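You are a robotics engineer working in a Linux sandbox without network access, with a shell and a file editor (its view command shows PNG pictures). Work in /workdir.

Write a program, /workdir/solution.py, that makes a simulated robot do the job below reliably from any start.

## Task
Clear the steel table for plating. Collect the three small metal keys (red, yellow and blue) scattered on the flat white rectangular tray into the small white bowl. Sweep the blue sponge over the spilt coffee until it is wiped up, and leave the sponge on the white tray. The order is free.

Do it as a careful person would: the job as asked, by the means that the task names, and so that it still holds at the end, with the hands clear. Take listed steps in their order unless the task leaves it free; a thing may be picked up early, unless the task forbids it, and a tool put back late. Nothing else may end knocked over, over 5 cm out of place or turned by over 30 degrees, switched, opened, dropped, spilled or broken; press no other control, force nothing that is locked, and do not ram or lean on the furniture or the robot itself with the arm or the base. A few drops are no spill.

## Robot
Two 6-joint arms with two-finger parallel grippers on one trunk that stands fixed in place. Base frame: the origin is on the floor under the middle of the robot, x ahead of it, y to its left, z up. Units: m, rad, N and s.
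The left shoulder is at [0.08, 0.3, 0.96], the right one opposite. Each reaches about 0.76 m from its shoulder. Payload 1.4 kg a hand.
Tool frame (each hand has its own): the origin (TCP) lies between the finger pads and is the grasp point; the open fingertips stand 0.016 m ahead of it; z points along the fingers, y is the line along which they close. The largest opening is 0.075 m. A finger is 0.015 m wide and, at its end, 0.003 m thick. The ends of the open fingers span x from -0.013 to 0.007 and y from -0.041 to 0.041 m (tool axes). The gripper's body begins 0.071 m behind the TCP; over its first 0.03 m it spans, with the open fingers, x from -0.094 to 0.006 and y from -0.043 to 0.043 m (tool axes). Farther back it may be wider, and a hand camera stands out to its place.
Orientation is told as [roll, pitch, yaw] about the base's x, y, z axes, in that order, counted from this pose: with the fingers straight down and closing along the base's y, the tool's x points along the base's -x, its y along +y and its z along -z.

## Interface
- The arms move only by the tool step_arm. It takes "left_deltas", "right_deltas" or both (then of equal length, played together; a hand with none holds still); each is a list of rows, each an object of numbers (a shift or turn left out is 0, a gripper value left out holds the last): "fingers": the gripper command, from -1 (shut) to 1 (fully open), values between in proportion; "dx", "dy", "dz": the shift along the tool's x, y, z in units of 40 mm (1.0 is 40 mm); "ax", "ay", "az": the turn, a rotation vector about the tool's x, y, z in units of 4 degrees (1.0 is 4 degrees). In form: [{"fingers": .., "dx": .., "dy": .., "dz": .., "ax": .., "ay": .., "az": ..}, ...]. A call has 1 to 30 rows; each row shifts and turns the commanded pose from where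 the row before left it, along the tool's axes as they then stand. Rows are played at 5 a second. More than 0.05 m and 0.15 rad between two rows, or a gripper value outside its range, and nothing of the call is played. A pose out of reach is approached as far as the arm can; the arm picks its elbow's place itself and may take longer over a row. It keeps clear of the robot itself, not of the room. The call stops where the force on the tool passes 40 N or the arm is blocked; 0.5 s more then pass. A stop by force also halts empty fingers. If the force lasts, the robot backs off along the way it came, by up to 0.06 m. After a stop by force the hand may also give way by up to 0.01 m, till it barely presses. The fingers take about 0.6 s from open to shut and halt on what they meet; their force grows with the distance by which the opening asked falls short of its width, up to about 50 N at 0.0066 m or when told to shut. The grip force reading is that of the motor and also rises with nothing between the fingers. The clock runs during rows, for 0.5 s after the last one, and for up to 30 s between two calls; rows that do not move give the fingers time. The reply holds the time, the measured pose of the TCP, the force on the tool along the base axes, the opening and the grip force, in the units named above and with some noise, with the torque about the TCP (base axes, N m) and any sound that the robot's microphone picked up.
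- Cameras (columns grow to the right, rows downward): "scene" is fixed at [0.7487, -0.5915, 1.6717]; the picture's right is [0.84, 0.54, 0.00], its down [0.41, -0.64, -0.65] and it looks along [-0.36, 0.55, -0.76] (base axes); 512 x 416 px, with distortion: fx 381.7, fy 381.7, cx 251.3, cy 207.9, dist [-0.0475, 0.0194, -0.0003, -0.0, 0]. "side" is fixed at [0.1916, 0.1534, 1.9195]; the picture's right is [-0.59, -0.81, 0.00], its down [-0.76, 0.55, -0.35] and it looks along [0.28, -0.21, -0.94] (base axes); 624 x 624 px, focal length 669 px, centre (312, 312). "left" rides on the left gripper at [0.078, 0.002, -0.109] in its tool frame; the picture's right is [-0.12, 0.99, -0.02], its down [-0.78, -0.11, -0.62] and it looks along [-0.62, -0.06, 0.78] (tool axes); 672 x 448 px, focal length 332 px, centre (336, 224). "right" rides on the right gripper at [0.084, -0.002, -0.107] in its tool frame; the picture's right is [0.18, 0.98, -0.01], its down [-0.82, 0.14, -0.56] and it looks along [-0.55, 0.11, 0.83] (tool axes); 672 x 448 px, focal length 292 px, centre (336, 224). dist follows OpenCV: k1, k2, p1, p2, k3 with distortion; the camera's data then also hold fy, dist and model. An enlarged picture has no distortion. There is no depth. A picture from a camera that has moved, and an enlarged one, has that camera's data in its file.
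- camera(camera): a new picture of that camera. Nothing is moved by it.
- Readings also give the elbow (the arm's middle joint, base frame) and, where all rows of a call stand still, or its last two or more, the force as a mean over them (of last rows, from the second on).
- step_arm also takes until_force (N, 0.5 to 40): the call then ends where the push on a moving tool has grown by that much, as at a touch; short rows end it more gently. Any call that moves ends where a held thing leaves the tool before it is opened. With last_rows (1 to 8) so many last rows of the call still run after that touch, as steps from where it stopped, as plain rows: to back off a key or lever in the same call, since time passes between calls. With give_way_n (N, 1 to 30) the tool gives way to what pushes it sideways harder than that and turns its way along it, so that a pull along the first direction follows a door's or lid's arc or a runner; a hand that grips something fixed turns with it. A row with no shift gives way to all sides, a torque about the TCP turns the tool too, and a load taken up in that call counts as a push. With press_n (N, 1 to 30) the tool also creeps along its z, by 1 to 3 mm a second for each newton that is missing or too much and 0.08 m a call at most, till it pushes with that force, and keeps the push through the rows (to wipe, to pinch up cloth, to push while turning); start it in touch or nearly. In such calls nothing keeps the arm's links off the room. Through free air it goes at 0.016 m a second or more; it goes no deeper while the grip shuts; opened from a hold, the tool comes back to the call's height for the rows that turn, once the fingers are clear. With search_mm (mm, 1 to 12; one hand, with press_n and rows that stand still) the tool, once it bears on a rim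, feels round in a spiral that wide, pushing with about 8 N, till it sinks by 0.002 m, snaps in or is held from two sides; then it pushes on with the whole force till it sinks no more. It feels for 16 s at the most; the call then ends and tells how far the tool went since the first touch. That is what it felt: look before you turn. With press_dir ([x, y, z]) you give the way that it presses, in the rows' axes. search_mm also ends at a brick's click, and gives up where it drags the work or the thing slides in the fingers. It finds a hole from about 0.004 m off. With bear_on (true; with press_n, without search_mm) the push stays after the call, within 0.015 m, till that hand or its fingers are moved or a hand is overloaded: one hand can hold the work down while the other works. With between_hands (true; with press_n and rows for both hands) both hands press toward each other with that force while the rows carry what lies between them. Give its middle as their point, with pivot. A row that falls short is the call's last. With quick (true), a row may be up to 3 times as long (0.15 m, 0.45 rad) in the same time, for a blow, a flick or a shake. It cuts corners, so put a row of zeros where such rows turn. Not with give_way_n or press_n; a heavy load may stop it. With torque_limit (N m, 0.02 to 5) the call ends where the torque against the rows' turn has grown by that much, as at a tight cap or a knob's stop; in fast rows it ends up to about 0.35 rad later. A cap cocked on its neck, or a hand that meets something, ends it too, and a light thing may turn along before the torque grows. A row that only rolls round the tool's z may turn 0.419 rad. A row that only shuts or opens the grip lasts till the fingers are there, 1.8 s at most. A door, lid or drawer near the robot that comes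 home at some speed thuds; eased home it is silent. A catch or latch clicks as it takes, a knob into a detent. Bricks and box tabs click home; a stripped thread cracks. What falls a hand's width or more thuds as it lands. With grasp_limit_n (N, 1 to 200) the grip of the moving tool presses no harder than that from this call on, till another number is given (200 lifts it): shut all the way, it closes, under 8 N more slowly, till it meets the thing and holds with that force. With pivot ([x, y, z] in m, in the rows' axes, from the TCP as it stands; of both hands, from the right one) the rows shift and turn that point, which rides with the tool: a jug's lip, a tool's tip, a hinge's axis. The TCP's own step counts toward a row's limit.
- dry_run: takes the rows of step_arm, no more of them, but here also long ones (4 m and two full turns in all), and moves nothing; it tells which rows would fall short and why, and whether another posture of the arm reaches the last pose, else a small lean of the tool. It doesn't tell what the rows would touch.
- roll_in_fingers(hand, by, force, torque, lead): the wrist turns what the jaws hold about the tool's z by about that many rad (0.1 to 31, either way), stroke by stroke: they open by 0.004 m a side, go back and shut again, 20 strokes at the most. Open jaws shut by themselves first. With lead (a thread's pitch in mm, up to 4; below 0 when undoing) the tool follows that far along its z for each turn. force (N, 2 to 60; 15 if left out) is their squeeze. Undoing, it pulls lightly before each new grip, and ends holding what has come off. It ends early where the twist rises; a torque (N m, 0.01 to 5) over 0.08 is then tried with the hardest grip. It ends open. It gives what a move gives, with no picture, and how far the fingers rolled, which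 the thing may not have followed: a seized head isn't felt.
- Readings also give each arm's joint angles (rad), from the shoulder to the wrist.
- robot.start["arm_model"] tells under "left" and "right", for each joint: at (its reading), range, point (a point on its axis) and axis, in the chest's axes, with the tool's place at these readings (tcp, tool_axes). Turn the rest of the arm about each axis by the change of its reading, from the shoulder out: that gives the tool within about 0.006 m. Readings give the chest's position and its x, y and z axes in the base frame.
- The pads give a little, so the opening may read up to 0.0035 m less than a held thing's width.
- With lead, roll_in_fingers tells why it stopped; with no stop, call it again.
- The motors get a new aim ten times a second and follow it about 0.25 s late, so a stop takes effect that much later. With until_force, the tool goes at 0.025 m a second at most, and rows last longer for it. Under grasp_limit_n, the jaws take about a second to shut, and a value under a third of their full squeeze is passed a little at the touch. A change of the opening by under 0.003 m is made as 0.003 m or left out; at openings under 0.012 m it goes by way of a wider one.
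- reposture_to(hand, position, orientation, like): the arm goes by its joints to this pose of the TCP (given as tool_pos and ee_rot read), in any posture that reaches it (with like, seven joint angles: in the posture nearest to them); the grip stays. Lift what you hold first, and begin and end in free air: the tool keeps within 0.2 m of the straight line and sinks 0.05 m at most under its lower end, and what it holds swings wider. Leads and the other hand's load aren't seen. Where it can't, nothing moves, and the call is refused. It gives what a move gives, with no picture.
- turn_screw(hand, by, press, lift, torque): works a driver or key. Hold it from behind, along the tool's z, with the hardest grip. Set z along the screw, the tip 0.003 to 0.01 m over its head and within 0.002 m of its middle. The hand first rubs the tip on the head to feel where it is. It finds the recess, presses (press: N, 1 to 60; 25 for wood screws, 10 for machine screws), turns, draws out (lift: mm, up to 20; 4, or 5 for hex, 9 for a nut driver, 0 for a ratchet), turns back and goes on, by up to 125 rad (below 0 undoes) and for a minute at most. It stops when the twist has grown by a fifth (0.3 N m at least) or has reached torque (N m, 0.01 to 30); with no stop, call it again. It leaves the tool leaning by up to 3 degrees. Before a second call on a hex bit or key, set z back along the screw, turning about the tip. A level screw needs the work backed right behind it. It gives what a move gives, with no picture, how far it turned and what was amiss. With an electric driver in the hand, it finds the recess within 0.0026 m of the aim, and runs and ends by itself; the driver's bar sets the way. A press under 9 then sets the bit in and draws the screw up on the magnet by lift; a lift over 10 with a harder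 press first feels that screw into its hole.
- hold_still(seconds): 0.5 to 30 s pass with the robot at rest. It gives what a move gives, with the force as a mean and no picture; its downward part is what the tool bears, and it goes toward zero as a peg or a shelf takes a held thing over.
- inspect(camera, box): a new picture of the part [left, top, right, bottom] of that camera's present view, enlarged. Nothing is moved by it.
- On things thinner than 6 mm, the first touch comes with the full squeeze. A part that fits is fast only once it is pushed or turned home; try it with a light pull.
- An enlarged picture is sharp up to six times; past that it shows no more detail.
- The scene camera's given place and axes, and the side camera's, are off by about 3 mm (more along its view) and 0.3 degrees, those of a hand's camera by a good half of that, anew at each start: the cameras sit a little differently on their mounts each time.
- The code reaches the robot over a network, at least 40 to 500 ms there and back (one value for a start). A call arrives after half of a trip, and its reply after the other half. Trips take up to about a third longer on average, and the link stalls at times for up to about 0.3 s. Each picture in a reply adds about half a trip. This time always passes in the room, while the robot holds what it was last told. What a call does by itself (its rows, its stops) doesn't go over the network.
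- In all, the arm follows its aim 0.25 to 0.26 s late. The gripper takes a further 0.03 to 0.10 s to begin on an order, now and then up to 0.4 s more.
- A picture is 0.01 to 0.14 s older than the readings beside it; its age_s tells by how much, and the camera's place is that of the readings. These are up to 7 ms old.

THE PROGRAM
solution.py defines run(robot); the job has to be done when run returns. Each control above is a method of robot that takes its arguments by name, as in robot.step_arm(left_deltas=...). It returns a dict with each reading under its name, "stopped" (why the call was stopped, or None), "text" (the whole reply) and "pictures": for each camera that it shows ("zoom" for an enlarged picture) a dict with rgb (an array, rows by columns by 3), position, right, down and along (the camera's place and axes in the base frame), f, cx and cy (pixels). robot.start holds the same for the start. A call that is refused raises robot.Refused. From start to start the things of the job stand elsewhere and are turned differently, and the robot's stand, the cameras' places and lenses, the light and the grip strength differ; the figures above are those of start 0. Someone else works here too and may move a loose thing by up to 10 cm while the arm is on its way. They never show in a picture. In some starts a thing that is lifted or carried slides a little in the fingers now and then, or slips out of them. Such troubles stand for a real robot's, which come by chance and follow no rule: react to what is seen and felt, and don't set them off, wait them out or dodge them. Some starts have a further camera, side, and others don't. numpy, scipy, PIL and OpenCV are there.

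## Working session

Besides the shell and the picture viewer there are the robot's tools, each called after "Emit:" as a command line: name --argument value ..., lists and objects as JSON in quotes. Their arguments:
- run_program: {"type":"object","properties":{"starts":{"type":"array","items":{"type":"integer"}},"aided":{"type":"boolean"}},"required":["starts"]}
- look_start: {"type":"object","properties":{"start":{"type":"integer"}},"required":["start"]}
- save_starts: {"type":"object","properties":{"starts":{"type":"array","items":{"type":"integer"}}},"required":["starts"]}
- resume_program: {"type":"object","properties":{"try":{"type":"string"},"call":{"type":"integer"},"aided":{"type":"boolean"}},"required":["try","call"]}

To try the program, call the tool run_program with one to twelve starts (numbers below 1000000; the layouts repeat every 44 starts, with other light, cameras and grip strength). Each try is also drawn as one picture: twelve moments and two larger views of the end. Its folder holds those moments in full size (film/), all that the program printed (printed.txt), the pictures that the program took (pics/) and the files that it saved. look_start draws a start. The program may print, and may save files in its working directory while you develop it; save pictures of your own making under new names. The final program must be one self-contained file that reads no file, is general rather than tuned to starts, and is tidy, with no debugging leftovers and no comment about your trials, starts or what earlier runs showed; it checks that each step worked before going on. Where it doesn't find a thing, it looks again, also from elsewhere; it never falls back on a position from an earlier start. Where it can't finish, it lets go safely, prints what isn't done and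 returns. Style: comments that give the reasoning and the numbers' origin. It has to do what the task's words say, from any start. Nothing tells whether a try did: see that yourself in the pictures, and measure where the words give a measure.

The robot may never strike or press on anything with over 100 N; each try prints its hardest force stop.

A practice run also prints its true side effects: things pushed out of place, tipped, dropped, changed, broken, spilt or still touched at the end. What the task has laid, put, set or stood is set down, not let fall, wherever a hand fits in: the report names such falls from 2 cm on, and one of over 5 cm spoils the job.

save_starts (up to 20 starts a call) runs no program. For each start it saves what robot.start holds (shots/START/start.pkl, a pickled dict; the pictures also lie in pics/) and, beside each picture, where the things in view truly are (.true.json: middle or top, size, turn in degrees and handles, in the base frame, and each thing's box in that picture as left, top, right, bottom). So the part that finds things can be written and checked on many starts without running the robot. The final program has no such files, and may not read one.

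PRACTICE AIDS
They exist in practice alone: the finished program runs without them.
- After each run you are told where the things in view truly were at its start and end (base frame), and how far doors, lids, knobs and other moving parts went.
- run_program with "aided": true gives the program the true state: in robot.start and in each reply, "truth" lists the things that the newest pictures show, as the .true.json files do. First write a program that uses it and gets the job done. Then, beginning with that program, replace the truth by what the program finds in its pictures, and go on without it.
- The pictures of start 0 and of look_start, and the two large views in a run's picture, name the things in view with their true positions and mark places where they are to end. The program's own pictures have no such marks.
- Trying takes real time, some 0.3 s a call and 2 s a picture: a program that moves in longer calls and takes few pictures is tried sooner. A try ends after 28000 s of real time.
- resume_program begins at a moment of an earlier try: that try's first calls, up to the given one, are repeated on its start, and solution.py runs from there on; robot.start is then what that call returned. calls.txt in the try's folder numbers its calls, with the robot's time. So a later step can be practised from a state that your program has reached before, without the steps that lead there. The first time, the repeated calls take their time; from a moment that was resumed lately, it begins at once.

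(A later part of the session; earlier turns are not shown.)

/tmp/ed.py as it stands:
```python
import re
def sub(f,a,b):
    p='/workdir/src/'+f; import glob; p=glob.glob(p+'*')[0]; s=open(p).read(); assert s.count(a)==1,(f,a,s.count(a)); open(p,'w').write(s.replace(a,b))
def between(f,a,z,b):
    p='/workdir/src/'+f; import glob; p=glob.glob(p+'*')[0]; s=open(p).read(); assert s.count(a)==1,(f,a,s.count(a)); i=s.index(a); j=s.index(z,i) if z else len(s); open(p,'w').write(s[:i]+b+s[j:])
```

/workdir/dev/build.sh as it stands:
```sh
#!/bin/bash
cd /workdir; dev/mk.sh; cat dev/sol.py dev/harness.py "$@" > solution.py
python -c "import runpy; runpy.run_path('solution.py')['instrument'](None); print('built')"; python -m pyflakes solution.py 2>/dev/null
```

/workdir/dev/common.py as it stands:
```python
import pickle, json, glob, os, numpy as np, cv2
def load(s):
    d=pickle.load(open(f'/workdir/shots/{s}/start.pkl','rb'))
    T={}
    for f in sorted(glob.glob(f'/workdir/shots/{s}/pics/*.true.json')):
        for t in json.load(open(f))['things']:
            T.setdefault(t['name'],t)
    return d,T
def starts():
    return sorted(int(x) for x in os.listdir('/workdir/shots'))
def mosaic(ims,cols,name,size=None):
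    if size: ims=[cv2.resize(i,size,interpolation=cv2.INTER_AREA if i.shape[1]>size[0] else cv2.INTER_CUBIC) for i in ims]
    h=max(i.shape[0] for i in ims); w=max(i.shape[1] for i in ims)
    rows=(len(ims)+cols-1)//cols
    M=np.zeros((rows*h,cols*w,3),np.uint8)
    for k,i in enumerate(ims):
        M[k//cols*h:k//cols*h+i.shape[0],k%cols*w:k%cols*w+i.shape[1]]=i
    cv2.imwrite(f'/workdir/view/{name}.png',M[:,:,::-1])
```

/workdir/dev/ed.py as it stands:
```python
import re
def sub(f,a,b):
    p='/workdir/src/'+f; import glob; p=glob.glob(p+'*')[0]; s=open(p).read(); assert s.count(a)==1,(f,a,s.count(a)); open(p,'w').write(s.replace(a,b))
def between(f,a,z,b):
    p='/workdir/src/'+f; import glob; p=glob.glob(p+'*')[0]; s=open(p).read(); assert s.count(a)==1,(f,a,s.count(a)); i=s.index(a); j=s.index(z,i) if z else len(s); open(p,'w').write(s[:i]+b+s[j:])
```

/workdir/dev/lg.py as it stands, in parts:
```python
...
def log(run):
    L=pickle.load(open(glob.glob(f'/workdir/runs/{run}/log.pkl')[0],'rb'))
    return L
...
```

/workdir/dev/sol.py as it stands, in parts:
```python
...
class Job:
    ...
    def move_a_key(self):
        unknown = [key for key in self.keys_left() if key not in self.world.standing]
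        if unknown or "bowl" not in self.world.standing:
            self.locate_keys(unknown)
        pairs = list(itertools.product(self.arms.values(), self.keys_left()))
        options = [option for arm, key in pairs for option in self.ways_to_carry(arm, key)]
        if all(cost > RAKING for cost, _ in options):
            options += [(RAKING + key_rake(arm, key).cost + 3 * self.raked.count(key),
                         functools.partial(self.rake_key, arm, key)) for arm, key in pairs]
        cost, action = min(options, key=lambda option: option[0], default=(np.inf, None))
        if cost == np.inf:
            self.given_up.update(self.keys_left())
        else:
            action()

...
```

```bash
cd /workdir/dev; cat trace.py harness.py exp_slip.py tr.sh replay.py; ls ../runs 2>/dev/null || ls ..
```

```text
def _wrap(cls,name,after=None,before=None):
    f=getattr(cls,name)
    def g(self,*a,**k):
        if before: before(self,*a)
        r=f(self,*a,**k)
        if after: after(self,r,*a)
        return r
    setattr(cls,name,g)
def instrument(R):
    def state(arm,tag):
        w=arm.world; R.say(tag,arm.hand[0],'r %.3f tilt %.0f'%(arm.radial(arm.pose()[0])[0],np.degrees(np.arccos(-arm.pose()[1][2,2]))),'lag',arm.lag()*1e3,'low %.1f gap %.1f F %.0f'%(arm.lowest()*1e3,w.gap[arm.hand]*1e3,w.squeeze[arm.hand]))
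    _wrap(World,'find',lambda w,m,pic,n,r:R.say('   find',pic.camera,n,'%.2f'%m.quality if m else '--',(m.p-w.place(n))*1e3 if m else ''))
    _wrap(World,'put',None,lambda w,n,p,*a:R.say('   put',n,p*1e3,'MOVED %.0f'%(1e3*length((p-w.place(n))[:2])) if n in w.standing else ''))
    _wrap(Arm,'settle',lambda a,r,*_:state(a,'  settled'))
    _wrap(Arm,'touch_down',lambda a,r,g:state(a,'  touch %.1f'%(r*1e3)))
    _wrap(Arm,'set_gap',lambda a,r,g:state(a,'  set_gap'))
    _wrap(Eyes,'in_bowl',lambda e,r,k,p:R.say('  in_bowl',k,p.camera,r))
    _wrap(Eyes,'hunt',lambda e,r,n,*a:R.say('hunt',n,r))
    _wrap(Job,'approach',lambda j,r,a,n,*_:R.say('approach',a.hand,n,'cost %.1f'%r[0].cost,r[0].label,r[0].gap))
    _wrap(Job,'coffee_left',lambda j,r,a:R.say('coffee_left',len(r)*.04))
    _wrap(Job,'find_coffee',lambda j,r,a:R.say('coffee',r.mean(0)*1e3,len(r)*.04))
    for n in ('set_on_tray','put_in_bowl','scrub','clear_hands','locate_keys','rake_key','put_back','review'): _wrap(Job,n,None,lambda j,*a,n=n:R.say(n,'cpu %.0f'%_time.process_time()))
def run(robot):
    R=Rec(robot); instrument(R)
    import builtins
    def pr(*a,**k):
        builtins.print(*[str(x).replace("Setback: the ","")[:48] for x in a],**k,**({} if k else dict(end=" "))) if not k else builtins.print(*a,**k)
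        if not k: R.say('PRINT',*a)
    globals()['print']=pr
    try: Job(R).do()
    except Exception: R.say(traceback.format_exc()); print(traceback.format_exc()[-200:])
    finally: R.save()


# ===== development harness
import pickle, traceback, time as _time
np.set_printoptions(precision=1, suppress=True, linewidth=200, floatmode='fixed')
NAMES={'red key':'van key','yellow key':'gas key','blue key':'gate key','sponge':'blue sponge','tray':'flat white tray','bowl':'soup bowl'}
def true(T,n):
    t=T[NAMES[n]]; c=np.array(t['centre']); zt=T['flat white tray']['foot_top_z'][0]
    if 'key' in n:
        a=rad(t['yaw']+90); return c-level(a)*.02-UP*.0045,a
    if n=='sponge':
        k=np.array(t['corners']); return np.r_[c[:2],zt],heading_of(k[0]-k[3]+k[1]-k[2])
    return np.r_[c[:2],zt],rad(t['yaw'])*(n=='tray')
class Rec:
    def __init__(s,robot):
        s._r=robot; s.start=robot.start; s.Refused=robot.Refused; s.log=[]; s.T={}; s.keep('start',{},robot.start); s.f=open('trace.txt','w')
    def keep(s,name,kw,r):
        for t in r.get('truth',[]): s.T[t['name']]=t
        r=dict(r); r['pictures']={c:dict(d,rgb=cv2.imencode('.png',d['rgb'])[1]) for c,d in r.get('pictures',{}).items()}
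        s.log.append((name,kw,r))
    def say(s,*a): print(len(s.log)-1,*a,file=s.f,flush=True)
    def __getattr__(s,name):
        def call(**kw):
            r=getattr(s._r,name)(**kw); s.keep(name,kw,r); return r
        return call
    def save(s): pickle.dump(s.log,open('log.pkl','wb'))

_play=Arm.play; _travel=Arm.travel; ST={'arm':False,'done':set()}
def travel(self,goal,*a):
    ld=self.world.load.get(self.hand); far=length(self.pose(goal)[0]-self.pose()[0])
    rng=ST.setdefault('rng',np.random.default_rng(int(abs(self.world.place('tray')[1])*1e5))) if ld else None
    ST['arm']=bool(ld) and ld[0] not in ST['done'] and far>(.15 if ld[0]=='sponge' else .07)
    try: _travel(self,goal,*a)
    finally: ST['arm']=False
def play(self,path,gaps):
    if ST['arm']:
        w=self.world; n=w.load[self.hand][0]; ST['done'].add(n); ST['arm']=False; rng=ST['rng']
        P=np.array([self.pose(q)[0] for q in path]); want=rng.uniform(-.03,.03)
        k=int(np.abs(w.beyond('tray',P)-want).argmin()) if n=='sponge' or rng.random()<.6 else int(np.abs(w.beyond('bowl',P)-.012-want/2).argmin())
        path=list(path[:k+1])+[path[k]]*3+list(path[k:])+[path[-1]]*3; g=gaps[0]; gaps=[g]*(k+1)+[min(w.gap[self.hand]+.035,OPEN)]*3+[g]*(len(path)-k-4)
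    _play(self,path,gaps)
Arm.travel=travel; Arm.play=play
#!/bin/bash
for s in "$@"; do echo == $s; grep -v "find .* \(1.00\|0.[89].\) \[ *-\?[0-4]\.. *-\?[0-4]\.. *-\?[0-4]\..\]" /workdir/runs/$s/trace.txt | awk '$1>14' | cut -c1-110; done
# replays a log into the current program as long as the kinds of calls agree
from lg import *
import sol, traceback
exec(open('trace.py').read().split('def run')[0]); _time=time
class End(Exception): pass
class Rep:
    class Refused(Exception): pass
    def __init__(s,L,lo,hi): s.L=L; s.i=0; s.lo=lo; s.hi=hi; s.start=s.get()
    def get(s):
        r=dict(s.L[s.i][2]); r['pictures']={c:dict(d,rgb=cv2.imdecode(d['rgb'],1)) for c,d in r['pictures'].items()}; return r
    def say(s,*a):
        if s.i>=s.lo: print(s.i,*a)
    def __getattr__(s,n):
        def call(**k):
            s.i+=1
            if s.i>s.hi or s.i>=len(s.L) or s.L[s.i][0]!=n or s.L[s.i][1].get('camera')!=k.get('camera'): raise End(s.i,n)
            return s.get()
        return call
def replay(run,lo,hi):
    R=Rep(log(run),lo,hi); instrument(R); J=Job(R)
    try: J.do()
    except End as e: print('end',e)
    return J
if __name__=='__main__': replay(sys.argv[1],int(sys.argv[2]),int(sys.argv[3]))
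003_start0
004_start0
004_start2
004_start7
005_start1
005_start11
005_start13
005_start17
005_start18
005_start2
005_start21
005_start22
005_start25
005_start26
005_start31
005_start5
006_start0
006_start18
007_start0
007_start18
008_start0
008_start18
008_start21
008_start26
008_start6
008_start9
009_start21
009_start6
009_start9
010_start45
010_start50
010_start52
010_start55
010_start60
010_start65
010_start70
010_start71
011_start70
012_start45
012_start52
012_start55
012_start60
012_start65
012_start70
012_start71
013_start45
013_start47
013_start55
013_start60
013_start70
013_start71
013_start75
014_start109
014_start114
014_start46
014_start57
014_start66
014_start89
015_start48
015_start49
015_start54
015_start58
015_start63
015_start67
016_start48
016_start54
016_start56
016_start58
016_start63
016_start68
```

```bash
cd /workdir/dev; cat > /tmp/x.py <<'EOF'
from ed import *
sub('p7','''                         functools.partial(self.rake_key, arm, key)) for arm, key in pairs]
''','''                         functools.partial(self.rake_key, arm, key))
                        for arm, key in pairs if self.raked.count(key) < 3]
''')
EOF
PYTHONPATH=. python /tmp/x.py; cd ..; dev/build.sh dev/trace.py dev/exp_slip.py
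```

```text
built
```

Emit:
run_program --starts '[54,56,58,68,51,62]' --aided true

```text
start 54: the program ran to its end; ended at 456 s after 228 calls; force stops 0; side effects: none; picture: runs/017_start54/film.png
truly, at the start (base frame, m): van key middle [0.602, -0.065, 0.884], turned -14.0 degrees; soup bowl middle [0.553, -0.224, 0.904], turned -88.0 degrees; gas key middle [0.582, 0.053, 0.884], turned -176.0 degrees; gate key middle [0.553, -0.018, 0.884], turned -173.0 degrees; blue sponge middle [0.484, 0.29, 0.893]; flat white tray middle [0.604, 0.015, 0.881], turned 2.0 degrees; plating table left drawer middle [0.557, -0.237, 0.737], slid to 0.0 (shut 0.0, open 0.4); dinner plate middle [0.549, -0.535, 0.891], turned -131.0 degrees; dinner plate middle [0.549, -0.535, 0.884], turned -131.0 degrees; dinner plate middle [0.549, -0.535, 0.897], turned -131.0 degrees; dinner plate middle [0.549, -0.535, 0.904], turned -131.0 degrees; dinner plate middle [0.549, -0.535, 0.91], turned -131.0 degrees; dinner plate middle [0.549, -0.535, 0.916], turned -131.0 degrees
truly, at the end (base frame, m): van key middle [0.597, -0.141, 0.88], turned -57.0 degrees; soup bowl middle [0.553, -0.224, 0.904], turned -88.0 degrees; gas key middle [0.546, -0.226, 0.891], turned 105.0 degrees; gate key middle [0.555, -0.218, 0.901], turned -80.0 degrees; blue sponge middle [0.607, 0.056, 0.897]; flat white tray middle [0.617, 0.018, 0.881], turned 2.0 degrees; dinner plate middle [0.549, -0.535, 0.916], turned -131.0 degrees; dinner plate middle [0.549, -0.535, 0.91], turned -131.0 degrees; dinner plate middle [0.549, -0.535, 0.904], turned -131.0 degrees; dinner plate middle [0.549, -0.535, 0.897], turned -131.0 degrees; dinner plate middle [0.549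, -0.535, 0.891], turned -131.0 degrees; dinner plate middle [0.549, -0.535, 0.884], turned -131.0 degrees; plating table left drawer middle [0.557, -0.237, 0.737], slid to 0.0 (shut 0.0, open 0.4)
truly, parts that move: plating table left drawer slides from 0 (shut) to 400 (open) mm: 0 at the start, 0 to 0 on the way, 0 at the end
red key has slipped out. blue key has slipped out. yellow key has slipped out. sponge has slipped out. Not done: the red key is not in the bowl.

start 56: the program ran to its end; ended at 587 s after 260 calls; force stops 0; side effects: none; picture: runs/017_start56/film.png
truly, at the start (base frame, m): van key middle [0.547, -0.085, 0.887], turned -6.0 degrees; soup bowl middle [0.522, -0.249, 0.906], turned 79.0 degrees; gas key middle [0.485, -0.027, 0.887], turned 0.0 degrees; gate key middle [0.531, 0.025, 0.887], turned 177.0 degrees; blue sponge middle [0.516, 0.326, 0.896]; flat white tray middle [0.54, -0.012, 0.884], turned 5.0 degrees; plating table left drawer middle [0.552, -0.203, 0.74], slid to 0.061 (shut 0.0, open 0.4); spoon middle [0.571, -0.194, 0.709], turned -86.0 degrees; spoon middle [0.624, -0.19, 0.709], turned -86.0 degrees; dinner plate middle [0.635, -0.521, 0.887], turned -30.0 degrees; dinner plate middle [0.635, -0.521, 0.893], turned -30.0 degrees; dinner plate middle [0.635, -0.521, 0.9], turned -30.0 degrees; dinner plate middle [0.635, -0.521, 0.906], turned -30.0 degrees; dinner plate middle [0.635, -0.521, 0.913], turned -30.0 degrees; dinner plate middle [0.635, -0.521, 0.919], turned -30.0 degrees; onion middle [0.371, 0.564, 0.543], turned -128.0 degrees
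truly, at the end (base frame, m): van key middle [0.522, -0.249, 0.903], turned -82.0 degrees; soup bowl middle [0.522, -0.249, 0.906], turned 79.0 degrees; gas key middle [0.529, -0.25, 0.894], turned -86.0 degrees; gate key middle [0.529, -0.267, 0.906], turned 97.0 degrees; blue sponge middle [0.561, 0.001, 0.917]; flat white tray middle [0.545, -0.011, 0.884], turned 6.0 degrees; spoon middle [0.473, -0.204, 0.709], turned -85.0 degrees; plating table left drawer middle [0.552, -0.203, 0.74], slid to 0.061 (shut 0.0, open 0.4); spoon middle [0.521, -0.199, 0.709], turned -87.0 degrees; dinner plate middle [0.635, -0.521, 0.919], turned -30.0 degrees; dinner plate middle [0.635, -0.521, 0.913], turned -30.0 degrees; dinner plate middle [0.635, -0.521, 0.906], turned -30.0 degrees; dinner plate middle [0.635, -0.521, 0.9], turned -30.0 degrees; dinner plate middle [0.635, -0.521, 0.893], turned -30.0 degrees; spoon middle [0.571, -0.194, 0.709], turned -86.0 degrees; dinner plate middle [0.635, -0.521, 0.887], turned -30.0 degrees
truly, parts that move: plating table left drawer slides from 0 (shut) to 400 (open) mm: 61 at the start, 61 to 61 on the way, 61 at the end
yellow key has slipped out. red key has slipped out. blue key has slipped out. sponge has slipped out. Done.

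start 58: the program ran to its end; ended at 514 s after 241 calls; force stops 0; side effects: none; picture: runs/017_start58/film.png
truly, at the start (base frame, m): van key middle [0.511, 0.047, 0.884], turned -15.0 degrees; soup bowl middle [0.54, -0.289, 0.904], turned -64.0 degrees; gas key middle [0.465, -0.023, 0.884], turned -3.0 degrees; gate key middle [0.526, -0.062, 0.884], turned -28.0 degrees; blue sponge middle [0.495, 0.287, 0.893]; flat white tray middle [0.534, 0.007, 0.882], turned -5.0 degrees; plating table left drawer middle [0.546, -0.243, 0.737], slid to 0.0 (shut 0.0, open 0.4); dinner plate middle [0.583, -0.518, 0.884], turned -31.0 degrees; dinner plate middle [0.583, -0.518, 0.891], turned -31.0 degrees; dinner plate middle [0.583, -0.518, 0.897], turned -31.0 degrees; dinner plate middle [0.583, -0.518, 0.904], turned -31.0 degrees; dinner plate middle [0.583, -0.518, 0.91], turned -31.0 degrees; dinner plate middle [0.583, -0.518, 0.917], turned -31.0 degrees; onion middle [0.376, 0.572, 0.54], turned -135.0 degrees
truly, at the end (base frame, m): van key middle [0.55, -0.295, 0.894], turned 109.0 degrees; soup bowl middle [0.54, -0.289, 0.904], turned -64.0 degrees; gas key middle [0.542, -0.293, 0.901], turned 22.0 degrees; gate key middle [0.534, -0.284, 0.909], turned 2.0 degrees; blue sponge middle [0.545, -0.001, 0.897]; flat white tray middle [0.548, 0.008, 0.882], turned -5.0 degrees; dinner plate middle [0.583, -0.518, 0.917], turned -31.0 degrees; dinner plate middle [0.583, -0.518, 0.91], turned -31.0 degrees; dinner plate middle [0.583, -0.518, 0.904], turned -31.0 degrees; plating table left drawer middle [0.546, -0.243, 0.737], slid to 0.0 (shut 0.0, open 0.4); dinner plate middle [0.583, -0.518, 0.897], turned -31.0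 degrees; dinner plate middle [0.583, -0.518, 0.891], turned -31.0 degrees; dinner plate middle [0.583, -0.518, 0.884], turned -31.0 degrees
truly, parts that move: plating table left drawer slides from 0 (shut) to 400 (open) mm: 0 at the start, 0 to 0 on the way, 0 at the end
blue key has slipped out. yellow key has slipped out. red key has slipped out. sponge has slipped out. Done.

start 68: the program ran to its end; ended at 417 s after 193 calls; force stops 0; side effects: none; picture: runs/017_start68/film.png
truly, at the start (base frame, m): van key middle [0.635, -0.051, 0.898], turned 158.0 degrees; soup bowl middle [0.669, -0.312, 0.917], turned -91.0 degrees; gas key middle [0.624, -0.145, 0.898], turned -16.0 degrees; gate key middle [0.584, -0.097, 0.898], turned 174.0 degrees; blue sponge middle [0.594, 0.204, 0.907]; flat white tray middle [0.643, -0.064, 0.895], turned -9.0 degrees; plating table left drawer middle [0.59, -0.328, 0.751], slid to 0.0 (shut 0.0, open 0.4); dinner plate middle [0.599, -0.575, 0.898], turned -142.0 degrees; dinner plate middle [0.599, -0.575, 0.904], turned -142.0 degrees; dinner plate middle [0.599, -0.575, 0.911], turned -142.0 degrees; dinner plate middle [0.599, -0.575, 0.917], turned -142.0 degrees; dinner plate middle [0.599, -0.575, 0.924], turned -142.0 degrees; dinner plate middle [0.599, -0.575, 0.93], turned -142.0 degrees; onion middle [0.488, 0.533, 0.554], turned -144.0 degrees; onion middle [0.581, 0.519, 0.554], turned 178.0 degrees
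truly, at the end (base frame, m): van key middle [0.687, -0.162, 0.898], turned 71.0 degrees; soup bowl middle [0.669, -0.312, 0.917], turned -91.0 degrees; gas key middle [0.672, -0.225, 0.899], turned 124.0 degrees; gate key middle [0.649, -0.192, 0.906], turned 149.0 degrees; blue sponge middle [0.642, -0.052, 0.911]; flat white tray middle [0.65, -0.064, 0.895], turned -9.0 degrees; plating table left drawer middle [0.59, -0.328, 0.751], slid to 0.0 (shut 0.0, open 0.4); dinner plate middle [0.599, -0.575, 0.93], turned -142.0 degrees; dinner plate middle [0.599, -0.575, 0.924], turned -142.0 degrees; dinner plate middle [0.599, -0.575, 0.917], turned -142.0 degrees; dinner plate middle [0.599, -0.575, 0.911], turned -142.0 degrees; dinner plate middle [0.599, -0.575, 0.904], turned -142.0 degrees; dinner plate middle [0.599, -0.575, 0.898], turned -142.0 degrees
truly, parts that move: plating table left drawer slides from 0 (shut) to 400 (open) mm: 0 at the start, 0 to 0 on the way, 0 at the end
blue key has slipped out. red key has slipped out. yellow key has slipped out. sponge has slipped out. right hand has no free pose for the red key. Not done: the red key is not in the bowl; the ye

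start 51: the program ran to its end; ended at 435 s after 202 calls; force stops 0; side effects: none; picture: runs/017_start51/film.png
truly, at the start (base frame, m): van key middle [0.549, -0.045, 0.886], turned 35.0 degrees; soup bowl middle [0.49, -0.235, 0.906], turned -162.0 degrees; gas key middle [0.616, -0.067, 0.886], turned 14.0 degrees; gate key middle [0.577, 0.024, 0.886], turned 22.0 degrees; blue sponge middle [0.494, 0.298, 0.895]; flat white tray middle [0.6, 0.006, 0.883], turned 17.0 degrees; dinner plate middle [0.516, -0.462, 0.886], turned -43.0 degrees; dinner plate middle [0.516, -0.462, 0.893], turned -43.0 degrees; dinner plate middle [0.516, -0.462, 0.899], turned -43.0 degrees; dinner plate middle [0.516, -0.462, 0.906], turned -43.0 degrees; dinner plate middle [0.516, -0.462, 0.912], turned -43.0 degrees; dinner plate middle [0.516, -0.462, 0.919], turned -43.0 degrees; plating table left drawer middle [0.528, -0.234, 0.739], slid to 0.0 (shut 0.0, open 0.4)
truly, at the end (base frame, m): van key middle [0.543, -0.094, 0.89], turned 24.0 degrees; soup bowl middle [0.582, -0.228, 0.906], turned -162.0 degrees; gas key middle [0.58, -0.226, 0.895], turned 97.0 degrees; gate key middle [0.623, -0.121, 0.894], turned -166.0 degrees; blue sponge middle [0.583, 0.034, 0.899]; flat white tray middle [0.6, 0.008, 0.883], turned 16.0 degrees; dinner plate middle [0.516, -0.462, 0.919], turned -43.0 degrees; dinner plate middle [0.516, -0.462, 0.912], turned -43.0 degrees; dinner plate middle [0.516, -0.462, 0.906], turned -43.0 degrees; dinner plate middle [0.516, -0.462, 0.899], turned -43.0 degrees; dinner plate middle [0.516, -0.462, 0.893], turned -43.0 degrees; dinner plate middle [0.516, -0.462, 0.886], turned -43.0 degrees; plating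 table left drawer middle [0.528, -0.234, 0.739], slid to 0.0 (shut 0.0, open 0.4)
truly, parts that move: plating table left drawer slides from 0 (shut) to 400 (open) mm: 0 at the start, 0 to 0 on the way, 0 at the end
red key has slipped out. blue key has slipped out. yellow key has slipped out. sponge has slipped out. Not done: the red key is not in the bowl; the bl

start 62: the program ran to its end; ended at 515 s after 237 calls; force stops 0; side effects: none; picture: runs/017_start62/film.png
truly, at the start (base frame, m): van key middle [0.462, -0.117, 0.898], turned 18.0 degrees; soup bowl middle [0.555, -0.293, 0.918], turned 90.0 degrees; gas key middle [0.406, -0.072, 0.898], turned 8.0 degrees; gate key middle [0.447, -0.021, 0.898], turned -116.0 degrees; blue sponge middle [0.476, 0.3, 0.907]; flat white tray middle [0.479, -0.036, 0.896], turned 2.0 degrees; spoon middle [0.473, -0.223, 0.721], turned -92.0 degrees; plating table left drawer middle [0.503, -0.23, 0.751], slid to 0.029 (shut 0.0, open 0.4); dinner plate middle [0.486, -0.501, 0.898], turned -58.0 degrees; dinner plate middle [0.486, -0.501, 0.905], turned -58.0 degrees; dinner plate middle [0.486, -0.501, 0.911], turned -58.0 degrees; dinner plate middle [0.486, -0.501, 0.918], turned -58.0 degrees; dinner plate middle [0.486, -0.501, 0.924], turned -58.0 degrees; dinner plate middle [0.486, -0.501, 0.931], turned -58.0 degrees; onion middle [0.371, 0.574, 0.554], turned -134.0 degrees
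truly, at the end (base frame, m): van key middle [0.565, -0.295, 0.906], turned 140.0 degrees; soup bowl middle [0.56, -0.301, 0.918], turned 87.0 degrees; gas key middle [0.563, -0.3, 0.915], turned 86.0 degrees; gate key middle [0.563, -0.305, 0.931], turned 8.0 degrees; blue sponge middle [0.478, -0.032, 0.929]; flat white tray middle [0.475, -0.032, 0.896], turned -1.0 degrees; dinner plate middle [0.486, -0.501, 0.931], turned -58.0 degrees; dinner plate middle [0.486, -0.501, 0.924], turned -58.0 degrees; dinner plate middle [0.486, -0.501, 0.918], turned -58.0 degrees; dinner plate middle [0.486, -0.501, 0.911], turned -58.0 degrees; dinner plate middle [0.486, -0.501, 0.905], turned -58.0 degrees; dinner plate middle [0.486, -0.501, 0.898], turned -58.0 degrees; spoon middle [0.425, -0.224, 0.721], turned -89.0 degrees; plating table left drawer middle [0.503, -0.23, 0.751], slid to 0.029 (shut 0.0, open 0.4)
truly, parts that move: plating table left drawer slides from 0 (shut) to 400 (open) mm: 29 at the start, 29 to 29 on the way, 29 at the end
red key has slipped out. blue key has slipped out. yellow key has slipped out. sponge has slipped out. Done.
```

```bash
cd /workdir; grep -l "PRINT Setback" runs/00[89]*/trace.txt runs/01[0-4]*/trace.txt | while read f; do echo $f; grep "PRINT Setback" $f | cut -c1-120; done; for s in 51 54; do dev/tr.sh 017_start$s | grep -v "set_gap\|settled\|in_bowl\|find" | head -70; done
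```

```text
runs/012_start52/trace.txt
95 PRINT Setback: the right arm stopped in row 5 (right hand): the held thing left the tool; the commanded pose is now t
135 PRINT Setback: the fingers missed the blue key.
runs/012_start60/trace.txt
172 PRINT Setback: the left arm stopped in row 8 (left hand): the held thing left the tool; the commanded pose is now th
runs/012_start65/trace.txt
156 PRINT Setback: the fingers missed the yellow key.
runs/012_start71/trace.txt
79 PRINT Setback: the left arm stopped in row 5 (left hand): the held thing left the tool; the commanded pose is now the
runs/013_start45/trace.txt
21 PRINT Setback: the blue key is not where it was.
runs/013_start71/trace.txt
142 PRINT Setback: the right arm stopped in row 5 (right hand): the held thing left the tool; the commanded pose is now 
== 017_start51
17    put bowl [ 579.7 -229.9  875.0] MOVED 89
21 approach right red key cost 2.2 ('red key', 6) 0.052
23   touch 2.3 r r 0.551 tilt 38 lag [1.5 0.9 9.8] low 6.2 gap 52.0 F 0
26 PRINT Setback: the red key has slipped out.
26 clear_hands cpu 27
28 locate_keys cpu 27
32    put red key [ 546.3 -116.5  879.3] 
33    put red key [ 547.8 -116.4  881.4] 
33 hunt red key True
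40 approach right blue key cost 3.8 ('blue key', 10) 0.066
41   touch 2.5 r r 0.598 tilt 43 lag [-1.3  0.6  5.5] low 6.7 gap 66.0 F 0
44 PRINT Setback: the blue key has slipped out.
44 clear_hands cpu 41
46 locate_keys cpu 41
50    put blue key [ 626.0 -142.4  880.2] 
51    put blue key [ 624.3 -143.0  875.9] 
51 hunt blue key True
59 approach left yellow key cost 8.0 ('yellow key', 15) 0.034
60   touch 2.1 l r 0.647 tilt 48 lag [ 3.4 -1.5  5.0] low 6.0 gap 34.3 F 0
62 set_on_tray cpu 60
63 PRINT Setback: the yellow key has slipped out.
63 clear_hands cpu 61
65 locate_keys cpu 61
69    put yellow key [576.4 -30.5 879.9] 
70    put yellow key [576.3 -31.9 879.8] 
70 hunt yellow key True
77 approach right yellow key cost 2.3 ('yellow key', 6) 0.052
78   touch 2.3 r r 0.579 tilt 40 lag [2.7 0.8 5.3] low 6.3 gap 52.0 F 0
85    put yellow key [ 599.1 -228.3  893.1] 
95 coffee [611.5 271.9 874.7] 72.28
101 approach left sponge cost 0.4 None 0.075
107 scrub cpu 74
128 set_on_tray cpu 74
129 PRINT Setback: the sponge has slipped out.
129 clear_hands cpu 74
132    put sponge [595.9 131.3 878.4] 
133    put sponge [595.9 132.7 879.1] 
133 hunt sponge True
141 approach left sponge cost 0.3 None 0.075
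146 scrub cpu 78
168 set_on_tray cpu 78
173   touch 1.0 l r 0.588 tilt 34 lag [ 1.7 -0.0  8.7] low 3.4 gap 41.2 F 9
174    put sponge [581.3  33.0 873.9] 
176    put sponge [584.0  30.2 878.0] 
183 coffee_left 0.0
183 review cpu 80
183 locate_keys cpu 80
188    put red key [ 548.2 -113.1  878.0] 
189    put red key [ 549.6 -113.8  880.1] 
189 hunt red key True
190    put blue key [ 626.2 -143.1  878.1] 
191    put blue key [ 624.5 -142.2  873.9] 
191 hunt blue key True
193 review cpu 88
193 locate_keys cpu 88
197    put red key [ 548.3 -114.5  878.0] 
198    put red key [ 549.4 -113.8  879.9] 
198 hunt red key True
199    put blue key [ 624.8 -140.0  878.1] 
200    put blue key [ 624.5 -142.3  873.9] 
200 hunt blue key True
202 clear_hands cpu 95
202 PRINT Not done: the red key is not in the bowl; the blue key is not in the bowl.
== 017_start54
24 approach right red key cost 2.3 ('red key', 3) 0.046
26   touch 1.5 r r 0.578 tilt 33 lag [ 1.6  1.4 14.6] low 5.5 gap 46.0 F 0
29 PRINT Setback: the red key has slipped out.
29 clear_hands cpu 30
31 locate_keys cpu 30
36    put red key [ 572.0 -131.3  879.8] 
37    put red key [ 572.4 -129.6  875.7] 
37 hunt red key True
39    put blue key [553.0   4.3 879.2] MOVED 2
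45 approach right blue key cost 2.4 ('blue key', 9) 0.066
46   touch 2.0 r r 0.573 tilt 31 lag [ 0.9 -0.1  5.0] low 6.3 gap 65.9 F 0
49 PRINT Setback: the blue key has slipped out.
49 clear_hands cpu 42
51 locate_keys cpu 42
55    put blue key [556.1 -90.2 879.1] 
56    put blue key [558.3 -81.9 878.1] 
56 hunt blue key True
58    put yellow key [583.3  75.2 879.0] MOVED 2
62 approach right yellow key cost 3.7 ('yellow key', 9) 0.066
63   touch 2.2 r r 0.640 tilt 44 lag [3.7 4.3 5.2] low 6.8 gap 65.9 F 0
66 PRINT Setback: the yellow key has slipped out.
66 clear_hands cpu 58
68 locate_keys cpu 58
72    put yellow key [606.7 -83.1 879.5] 
73    put yellow key [608.3 -73.6 878.7] 
73 hunt yellow key True
76    put blue key [558.5 -74.9 880.8] MOVED 7
76    put tray [610.0  19.7 876.0] MOVED 7
78    put red key [ 574.8 -148.4  879.0] MOVED 19
83 approach right yellow key cost 1.7 ('yellow key', 2) 0.042
84   touch 0.9 r r 0.596 tilt 33 lag [2.1 0.9 3.9] low 5.5 gap 43.0 F 0
92    put yellow key [ 569.8 -221.4  896.1] 
101 approach right blue key cost 2.0 ('blue key', 6) 0.052
102   touch -0.1 r r 0.541 tilt 33 lag [-0.9  0.2  2.9] low 4.8 gap 52.1 F 0
111    put blue key [ 533.4 -225.0  908.7] 
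121 coffee [604.4 277.5 877.6] 68.56
127 approach left sponge cost 0.4 None 0.075
135 scrub cpu 75
156 set_on_tray cpu 75
157 PRINT Setback: the sponge has slipped out.
157 clear_hands cpu 75
160    put sponge [605.4 106.9 881.6] 
161    put sponge [609.0 128.1 882.3] 
161 hunt sponge True
169 approach left sponge cost 0.3 None 0.075
173 scrub cpu 78
194 set_on_tray cpu 78
201   touch 0.8 l r 0.600 tilt 37 lag [ 5.7 -3.8 15.2] low 2.4 gap 40.3 F 11
202    put sponge [606.6  57.0 883.7] 
204    put sponge [608.6  56.4 882.9] 
207    put tray [615.4  19.2 878.3] MOVED 4
211 coffee_left 0.0
211 review cpu 80
211 locate_keys cpu 80
217    put red key [ 577.6 -148.9  882.4] 
218    put red key [ 579.1 -150.6  878.3] 
218 hunt red key True
220 review cpu 85
220 locate_keys cpu 85
225    put red key [ 577.6 -148.8  882.5] 
226    put red key [ 579.1 -150.5  878.4] 
226 hunt red key True
228 clear_hands cpu 90
228 PRINT Not done: the red key is not in the bowl.
```

```bash
cd /workdir/dev; cat lg.py lastpic.py verify.py | head -90
```

```text
from t1 import *
import glob
def log(run):
    L=pickle.load(open(glob.glob(f'/workdir/runs/{run}/log.pkl')[0],'rb'))
    return L
def rgb(r,c=None):
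    d=r['pictures'][c] if c else list(r['pictures'].values())[0]
    return cv2.imdecode(d['rgb'],1)
if __name__=='__main__':
    # lg.py cols width run:idx,idx ...
    cols,W=int(sys.argv[1]),int(sys.argv[2]); ims=[]
    for a in sys.argv[3:]:
        run,_,ix=a.partition(':'); L=log(run); have=[i for i,e in enumerate(L) if i and e[2]['pictures']]
        sel=[]
        for t in (ix or '0-9999').split(','):
            lo,_,hi=t.partition('-'); sel+=[i for i in have if int(lo)<=i<=int(hi or lo)]
        for i in sel:
            im=cv2.resize(rgb(L[i][2]),(W,W*3//4),interpolation=cv2.INTER_AREA); cv2.putText(im,'%s:%d'%(run.split('start')[1],i),(3,14),0,.5,(255,0,255),1); ims.append(im)
    mosaic(ims,cols,'z'); print(len(ims))
import sys,pickle
for a in sys.argv[1:]:
    run,i,*k=a.split(':'); L=pickle.load(open('/workdir/runs/'+run+'/log.pkl','rb')); i=int(i)
    while not (L[i][2].get('pictures') and (not k or (L[i][0]=='inspect')==(k[0]=='z'))): i-=1
    print('%s:%d'%(run,i))
# per try: coffee before | after (fixed camera) | after (hand) | the same, brown enhanced | bowl | tray
from t1 import *
import json,glob
S=150
def pic(f):
    d=json.load(open(f[:-4]+'.json')); d['rgb']=cv2.imread(f)[...,::-1].copy(); p=Picture(f.split('_')[-1][:-4],d,white_of(d['rgb'])); p.raw=d['rgb']; return p
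def top(p,c): v=TopView(p,c,.085,.001); return cv2.resize(v.of(p.raw),(S,S)),v.clear.mean()
def sq(im):
    h,w=im.shape[:2]; m=min(h,w); return cv2.resize(im[(h-m)//2:(h+m)//2,(w-m)//2:(w+m)//2],(S,S),interpolation=cv2.INTER_AREA)
rows=[]
for run in sys.argv[1:]:
    D='/workdir/runs/'+run+'/pics/'; F=sorted(glob.glob(D+'*.png'),key=lambda f:int(f.split('/')[-1].split('_')[0]))
    best=None
    for f in F[:14]:
        p=pic(f)
        if p.camera in HANDS: continue
        for s in stains(p,np.array([.6,.28,.88]),.22):
            if best is None or len(s)>1.15*len(best[0]): best=s,p
    c=best[0].mean(0); ims=[top(best[1],c)[0]]
    # the last hand picture that looks at the coffee's place from near
    for k in range(len(F)-1,0,-1):
        if 'left' in F[k]:
            p=pic(F[k])
            if length((p.p-c)[:2])<.33 and top(p,c)[1]>.9: break
    z=pic(F[k-1]); h=top(p,c)[0]; ims+=[top(z,c)[0],h]
    im=cv2.GaussianBlur(h.astype(np.float32),(0,0),2.5); b=(im[...,0]-im[...,2])/(im[...,0]+im[...,2]+30); b-=np.median(b)
    ims.append(cv2.applyColorMap(np.clip(128+b/0.05*128,0,255).astype(np.uint8),cv2.COLORMAP_JET)[...,::-1])
    Z=[f for f in F[k:] if 'zoom' in f]
    ims+=[sq(pic(Z[0]).raw),sq(pic(Z[-1]).raw)] if Z else [0*h,0*h]
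    r=np.ascontiguousarray(np.hstack(ims)); cv2.putText(r,run.split('start')[1],(3,16),0,.6,(255,0,255),2); rows.append(r)
if len(rows)>6:
    rows+=[0*rows[0]]*(len(rows)%2); n=len(rows)//2; im=np.hstack([np.vstack(rows[:n]),np.vstack(rows[n:])])
else: im=np.vstack(rows)
cv2.imwrite('/workdir/view/z.png',im[...,::-1])
```

```bash
cd /workdir/dev; python lg.py 4 380 017_start51:198,200,202 017_start54:226,228 $(python lastpic.py 017_start68:187:z 017_start56:260:z 017_start62:237:z)
```

```text
8
```

View /workdir/view/z.png

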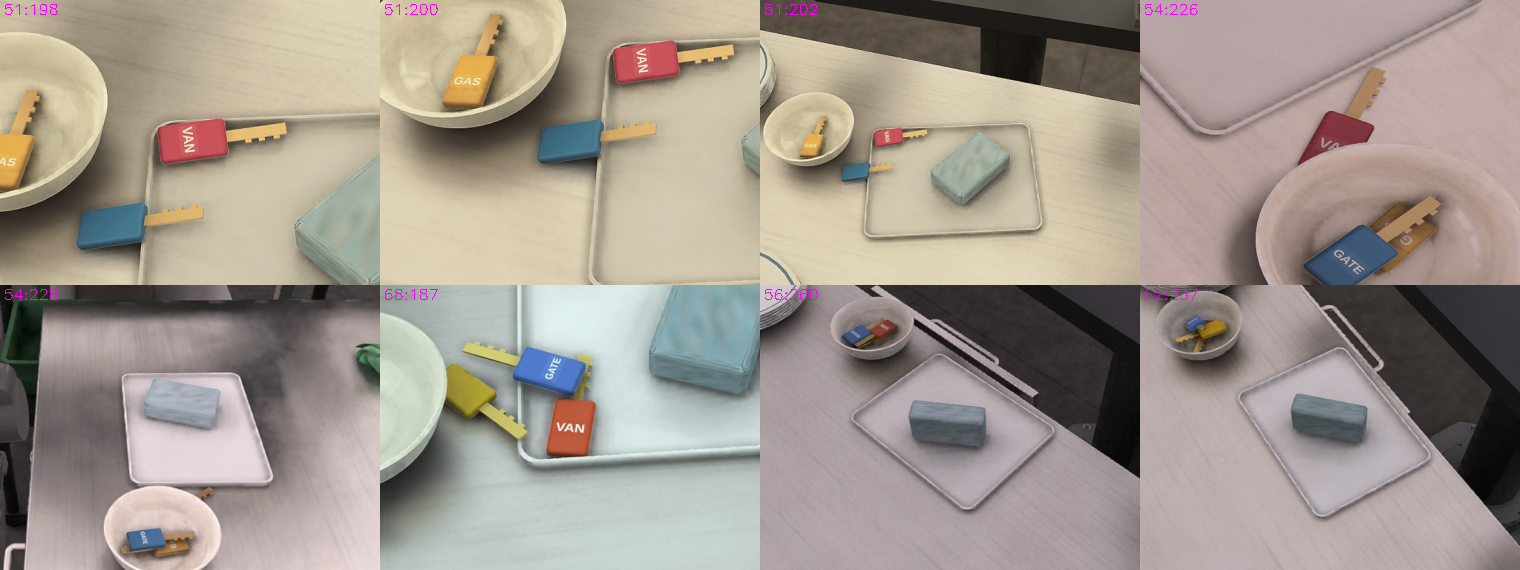

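```bash
cd /workdir/dev; cat > /tmp/s1.py <<'EOF'
from lg import *
import glob
for f in sorted(glob.glob('/workdir/runs/0*/log.pkl')):
    run=f.split('/')[-2]
    if int(run[:3])>=15 or int(run[:3])<8: continue
    L=log(run)
    for i,(n,k,r) in enumerate(L):
        if r.get('stopped') and 'left the tool' in r['stopped']:
            h=list(k)[0][:-7]
            j=i-1
            while j>0 and (L[j][0]!='step_arm' or L[j][2][h+'_finger_force']>2.5): j-=1
            j+=1
            while L[j][0]!='step_arm': j+=1
            print(run,i,h,'gap %.1f F %.1f'%(r[h+'_finger_gap']*1e3,r[h+'_finger_force']),'since grip %.1f s'%(r['time_s']-L[j][2]['time_s']),(np.array(r[h+'_tool_pos'])-L[j][2][h+'_tool_pos'])*1e3,'gap0 %.1f'%(L[j][2][h+'_finger_gap']*1e3))
EOF
PYTHONPATH=. python /tmp/s1.py; cat t1.py | head -40
```

```text
from common import *; from sol import *; from explib import pose
import sys,time
np.set_printoptions(precision=1,suppress=True,linewidth=220,floatmode='fixed')
NAMES={'red key':'van key','yellow key':'gas key','blue key':'gate key','sponge':'blue sponge','tray':'flat white tray','bowl':'soup bowl'}
def true(T,n):
    t=T[NAMES[n]]; c=np.array(t['centre']); zt=T['flat white tray']['foot_top_z'][0]
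    if 'key' in n:
        a=rad(t['yaw']+90); return c-level(a)*.02-UP*.0045,a
    if n=='sponge':
        k=np.array(t['corners']); return np.r_[c[:2],zt],heading_of(k[0]-k[3]+k[1]-k[2])
    return np.r_[c[:2],zt],rad(t['yaw'])*(n=='tray')
if __name__=='__main__':
  for s in (1,2,5,11,13,17,18,21,22,25,26,31):
    L=pickle.load(open(f'../runs/005_start{s}/log.pkl','rb')); st=L[0][1]; T={t['name']:t for t in st['truth']}
    W={c:white_of(p['rgb']) for c,p in st['pictures'].items()}
    for ci,c in ((-1,'scene'),):
        g=lambda tag:Picture(c,[list(r['pictures'].values())[0] for t,r,_ in L if t==tag][ci],W[c])
        o=[]
        for tag,n in [('ztray',k) for k in KEYS]+[('ztray','tray'),('zbowl','bowl'),('zbowl2','bowl'),('zsponge','sponge')]:
            pic=g(tag); p,a=true(T,n); r=search(pic,SHAPES[n],p,0.12,2); sc,q,b=r[0]
            m=Match(pic,SHAPES[n],q,about(2,b),np.diag([.01,.01,.0001,.001,.001,.2])**2)
            o.append('%s %.2f/%.2f %s %.0f %.2f'%(n[:2],sc,r[1][0],(m.p-p)[:2]*1e3,np.degrees(wrap(heading_of(m.R[:,0])-a)),m.agrees))
        print(s,' | '.join(o))Traceback (most recent call last):
  File "/tmp/s1.py", line 1, in <module>
    from lg import *
  File "/workdir/dev/lg.py", line 1, in <module>
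    from t1 import *
  File "/workdir/dev/t1.py", line 1, in <module>
    from common import *; from sol import *; from explib import pose
    ^^^^^^^^^^^^^^^^^^^^
  File "/workdir/dev/common.py", line 1, in <module>
    import pickle, json, glob, os, numpy as np, cv2
ModuleNotFoundError: No module named 'cv2'
```

```bash
cd /workdir/dev; echo $PYTHONPATH; PYTHONPATH=.:$PYTHONPATH python /tmp/s1.py
```

```text
008_start0 28 right gap 0.0 F 36.4 since grip 3.7 s [12.5 -5.6 78.9] gap0 44.6
008_start0 122 left gap 38.6 F 10.9 since grip 0.0 s [0.0 0.0 0.0] gap0 38.6
008_start0 123 left gap 38.4 F 11.2 since grip 1.9 s [0.3 1.3 0.2] gap0 38.6
008_start18 82 left gap 54.6 F 6.0 since grip 0.0 s [0.0 0.0 0.0] gap0 54.6
008_start18 83 left gap 52.5 F 6.2 since grip 1.2 s [ 0.2 -0.6 -0.2] gap0 54.6
008_start18 84 left gap 39.2 F 10.8 since grip 2.7 s [ 1.5 -0.7  0.6] gap0 54.6
008_start18 85 left gap 39.9 F 10.2 since grip 4.7 s [ 3.2 -0.2  1.0] gap0 54.6
008_start21 103 left gap 39.4 F 10.4 since grip 0.0 s [0.0 0.0 0.0] gap0 39.4
008_start21 104 left gap 48.7 F 7.2 since grip 1.9 s [0.2 0.1 0.8] gap0 39.4
008_start21 105 left gap 41.2 F 8.8 since grip 4.8 s [0.7 0.3 1.4] gap0 39.4
008_start9 83 left gap 47.7 F 7.0 since grip 0.0 s [0.0 0.0 0.0] gap0 47.7
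008_start9 84 left gap 38.5 F 11.8 since grip 1.4 s [ 0.4 -0.1  0.2] gap0 47.7
009_start21 29 left gap 45.8 F 8.7 since grip 0.0 s [0.0 0.0 0.0] gap0 45.8
009_start21 30 left gap 40.3 F 9.6 since grip 2.4 s [ 1.4 -0.1  0.1] gap0 45.8
009_start21 31 left gap 41.2 F 9.6 since grip 4.5 s [2.2 0.2 1.0] gap0 45.8
009_start21 32 left gap 40.3 F 9.7 since grip 6.4 s [3.2 0.1 1.2] gap0 45.8
009_start21 34 left gap 40.0 F 9.0 since grip 9.0 s [ 2.9  0.4 27.6] gap0 45.8
009_start21 38 left gap 40.0 F 9.4 since grip 19.2 s [145.5  -1.8  24.0] gap0 45.8
009_start21 46 left gap 40.0 F 9.2 since grip 40.6 s [144.4  -0.6  23.8] gap0 45.8
009_start21 55 left gap 40.0 F 9.5 since grip 68.4 s [144.1   0.8  22.5] gap0 45.8
009_start21 64 left gap 40.0 F 9.9 since grip 96.2 s [144.9  -0.8  20.5] gap0 45.8
009_start21 73 left gap 40.0 F 9.3 since grip 124.1 s [144.3  -0.2  24.1] gap0 45.8
009_start21 82 left gap 40.0 F 9.3 since grip 152.0 s [145.4  -2.5  25.0] gap0 45.8
009_start6 29 left gap 42.2 F 9.7 since grip 0.0 s [0.0 0.0 0.0] gap0 42.2
009_start9 29 left gap 40.0 F 10.7 since grip 0.0 s [0.0 0.0 0.0] gap0 40.0
009_start9 30 left gap 38.5 F 11.1 since grip 1.9 s [ 1.6 -0.4  1.3] gap0 40.0
009_start9 31 left gap 32.8 F 15.0 since grip 4.1 s [ 2.7 -1.6  2.6] gap0 40.0
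009_start9 32 left gap 40.0 F 10.1 since grip 5.2 s [ 1.5 -0.3  1.4] gap0 40.0
012_start52 95 right gap 22.1 F 0.2 since grip 0.0 s [0.0 0.0 0.0] gap0 22.1
012_start60 172 left gap 0.0 F 44.6 since grip 5.2 s [30.2 65.7 70.7] gap0 7.4
012_start71 79 left gap 0.0 F 44.7 since grip 4.2 s [ -5.3 -18.7  72.2] gap0 7.5
013_start45 147 left gap 39.2 F 8.8 since grip 0.0 s [0.0 0.0 0.0] gap0 39.2
013_start45 148 left gap 44.8 F 8.1 since grip 1.2 s [-0.2  0.2 -0.6] gap0 39.2
013_start45 149 left gap 46.0 F 6.8 since grip 2.2 s [ 0.4 -0.1  0.2] gap0 39.2
013_start45 150 left gap 38.8 F 8.2 since grip 3.7 s [ 3.9 -0.7  2.8] gap0 39.2
013_start47 114 left gap 41.8 F 8.2 since grip 0.0 s [0.0 0.0 0.0] gap0 41.8
013_start47 115 left gap 48.3 F 6.0 since grip 1.4 s [-0.1  0.4  0.0] gap0 41.8
013_start47 116 left gap 41.6 F 7.5 since grip 2.8 s [1.6 0.3 0.9] gap0 41.8
013_start47 117 left gap 39.7 F 9.9 since grip 3.9 s [1.4 0.5 0.8] gap0 41.8
013_start55 111 left gap 39.8 F 8.8 since grip 0.0 s [0.0 0.0 0.0] gap0 39.8
013_start55 112 left gap 41.5 F 7.3 since grip 1.8 s [-0.4 -1.1 -0.2] gap0 39.8
013_start55 113 left gap 39.8 F 9.1 since grip 3.2 s [ 0.8 -0.8  0.2] gap0 39.8
013_start55 117 left gap 41.1 F 7.1 since grip 11.4 s [109.7  -2.3   2.8] gap0 39.8
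013_start70 133 left gap 40.0 F 8.8 since grip 0.0 s [0.0 0.0 0.0] gap0 40.0
013_start71 142 right gap 0.0 F 44.3 since grip 2.3 s [-1.0  0.3 27.9] gap0 43.5
013_start71 186 left gap 42.2 F 8.0 since grip 0.0 s [0.0 0.0 0.0] gap0 42.2
013_start71 187 left gap 38.8 F 8.9 since grip 1.9 s [-0.9 -0.5 -1.3] gap0 42.2
013_start71 188 left gap 41.5 F 7.1 since grip 3.5 s [-0.8 -0.4 -0.2] gap0 42.2
013_start71 189 left gap 39.4 F 8.7 since grip 4.8 s [ 0.0 -0.1  0.3] gap0 42.2
013_start75 111 left gap 39.3 F 9.9 since grip 0.0 s [0.0 0.0 0.0] gap0 39.3
013_start75 112 left gap 39.3 F 9.4 since grip 2.9 s [2.3 0.1 2.5] gap0 39.3
013_start75 113 left gap 39.9 F 9.0 since grip 4.9 s [ 0.2 -0.5  0.2] gap0 39.3
013_start75 114 left gap 39.6 F 9.1 since grip 6.1 s [1.4 0.1 1.3] gap0 39.3
014_start109 85 left gap 42.4 F 8.6 since grip 0.0 s [0.0 0.0 0.0] gap0 42.4
014_start109 86 left gap 40.0 F 9.7 since grip 2.0 s [-0.3  1.1  0.1] gap0 42.4
014_start109 87 left gap 38.5 F 11.4 since grip 3.3 s [ 0.1  0.1 -0.2] gap0 42.4
014_start109 89 left gap 40.0 F 9.4 since grip 6.0 s [ 3.2  0.2 27.4] gap0 42.4
014_start109 94 left gap 40.0 F 8.9 since grip 20.0 s [103.6  -5.5  32.9] gap0 42.4
014_start109 99 left gap 40.0 F 8.9 since grip 32.9 s [103.0 -13.5  34.3] gap0 42.4
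014_start109 104 left gap 40.0 F 9.0 since grip 45.7 s [103.5  -3.8  32.8] gap0 42.4
014_start109 109 left gap 40.0 F 8.6 since grip 58.6 s [100.9 -13.7  29.2] gap0 42.4
014_start109 114 left gap 40.0 F 8.7 since grip 71.5 s [84.6 -4.0 24.6] gap0 42.4
014_start114 104 left gap 45.4 F 8.6 since grip 0.0 s [0.0 0.0 0.0] gap0 45.4
014_start114 105 left gap 38.2 F 11.8 since grip 1.8 s [ 0.7  0.4 -0.1] gap0 45.4
014_start114 106 left gap 41.4 F 9.6 since grip 4.0 s [ 3.0 -0.5  1.1] gap0 45.4
014_start114 107 left gap 40.7 F 10.3 since grip 6.1 s [2.6 0.3 1.4] gap0 45.4
014_start46 81 left gap 41.6 F 9.3 since grip 0.0 s [0.0 0.0 0.0] gap0 41.6
014_start46 82 left gap 48.3 F 7.3 since grip 1.3 s [-2.2  0.1 -2.1] gap0 41.6
014_start46 83 left gap 41.6 F 9.9 since grip 3.4 s [0.7 1.2 0.2] gap0 41.6
014_start46 84 left gap 39.5 F 10.4 since grip 5.2 s [ 1.6 -0.3  1.1] gap0 41.6
014_start57 83 left gap 46.7 F 7.7 since grip 0.0 s [0.0 0.0 0.0] gap0 46.7
014_start57 84 left gap 46.9 F 7.8 since grip 1.8 s [ 1.5 -0.3  0.6] gap0 46.7
014_start57 85 left gap 46.0 F 7.2 since grip 2.7 s [ 1.5  0.3 -0.2] gap0 46.7
014_start57 86 left gap 38.0 F 10.8 since grip 3.6 s [2.8 0.3 0.9] gap0 46.7
```

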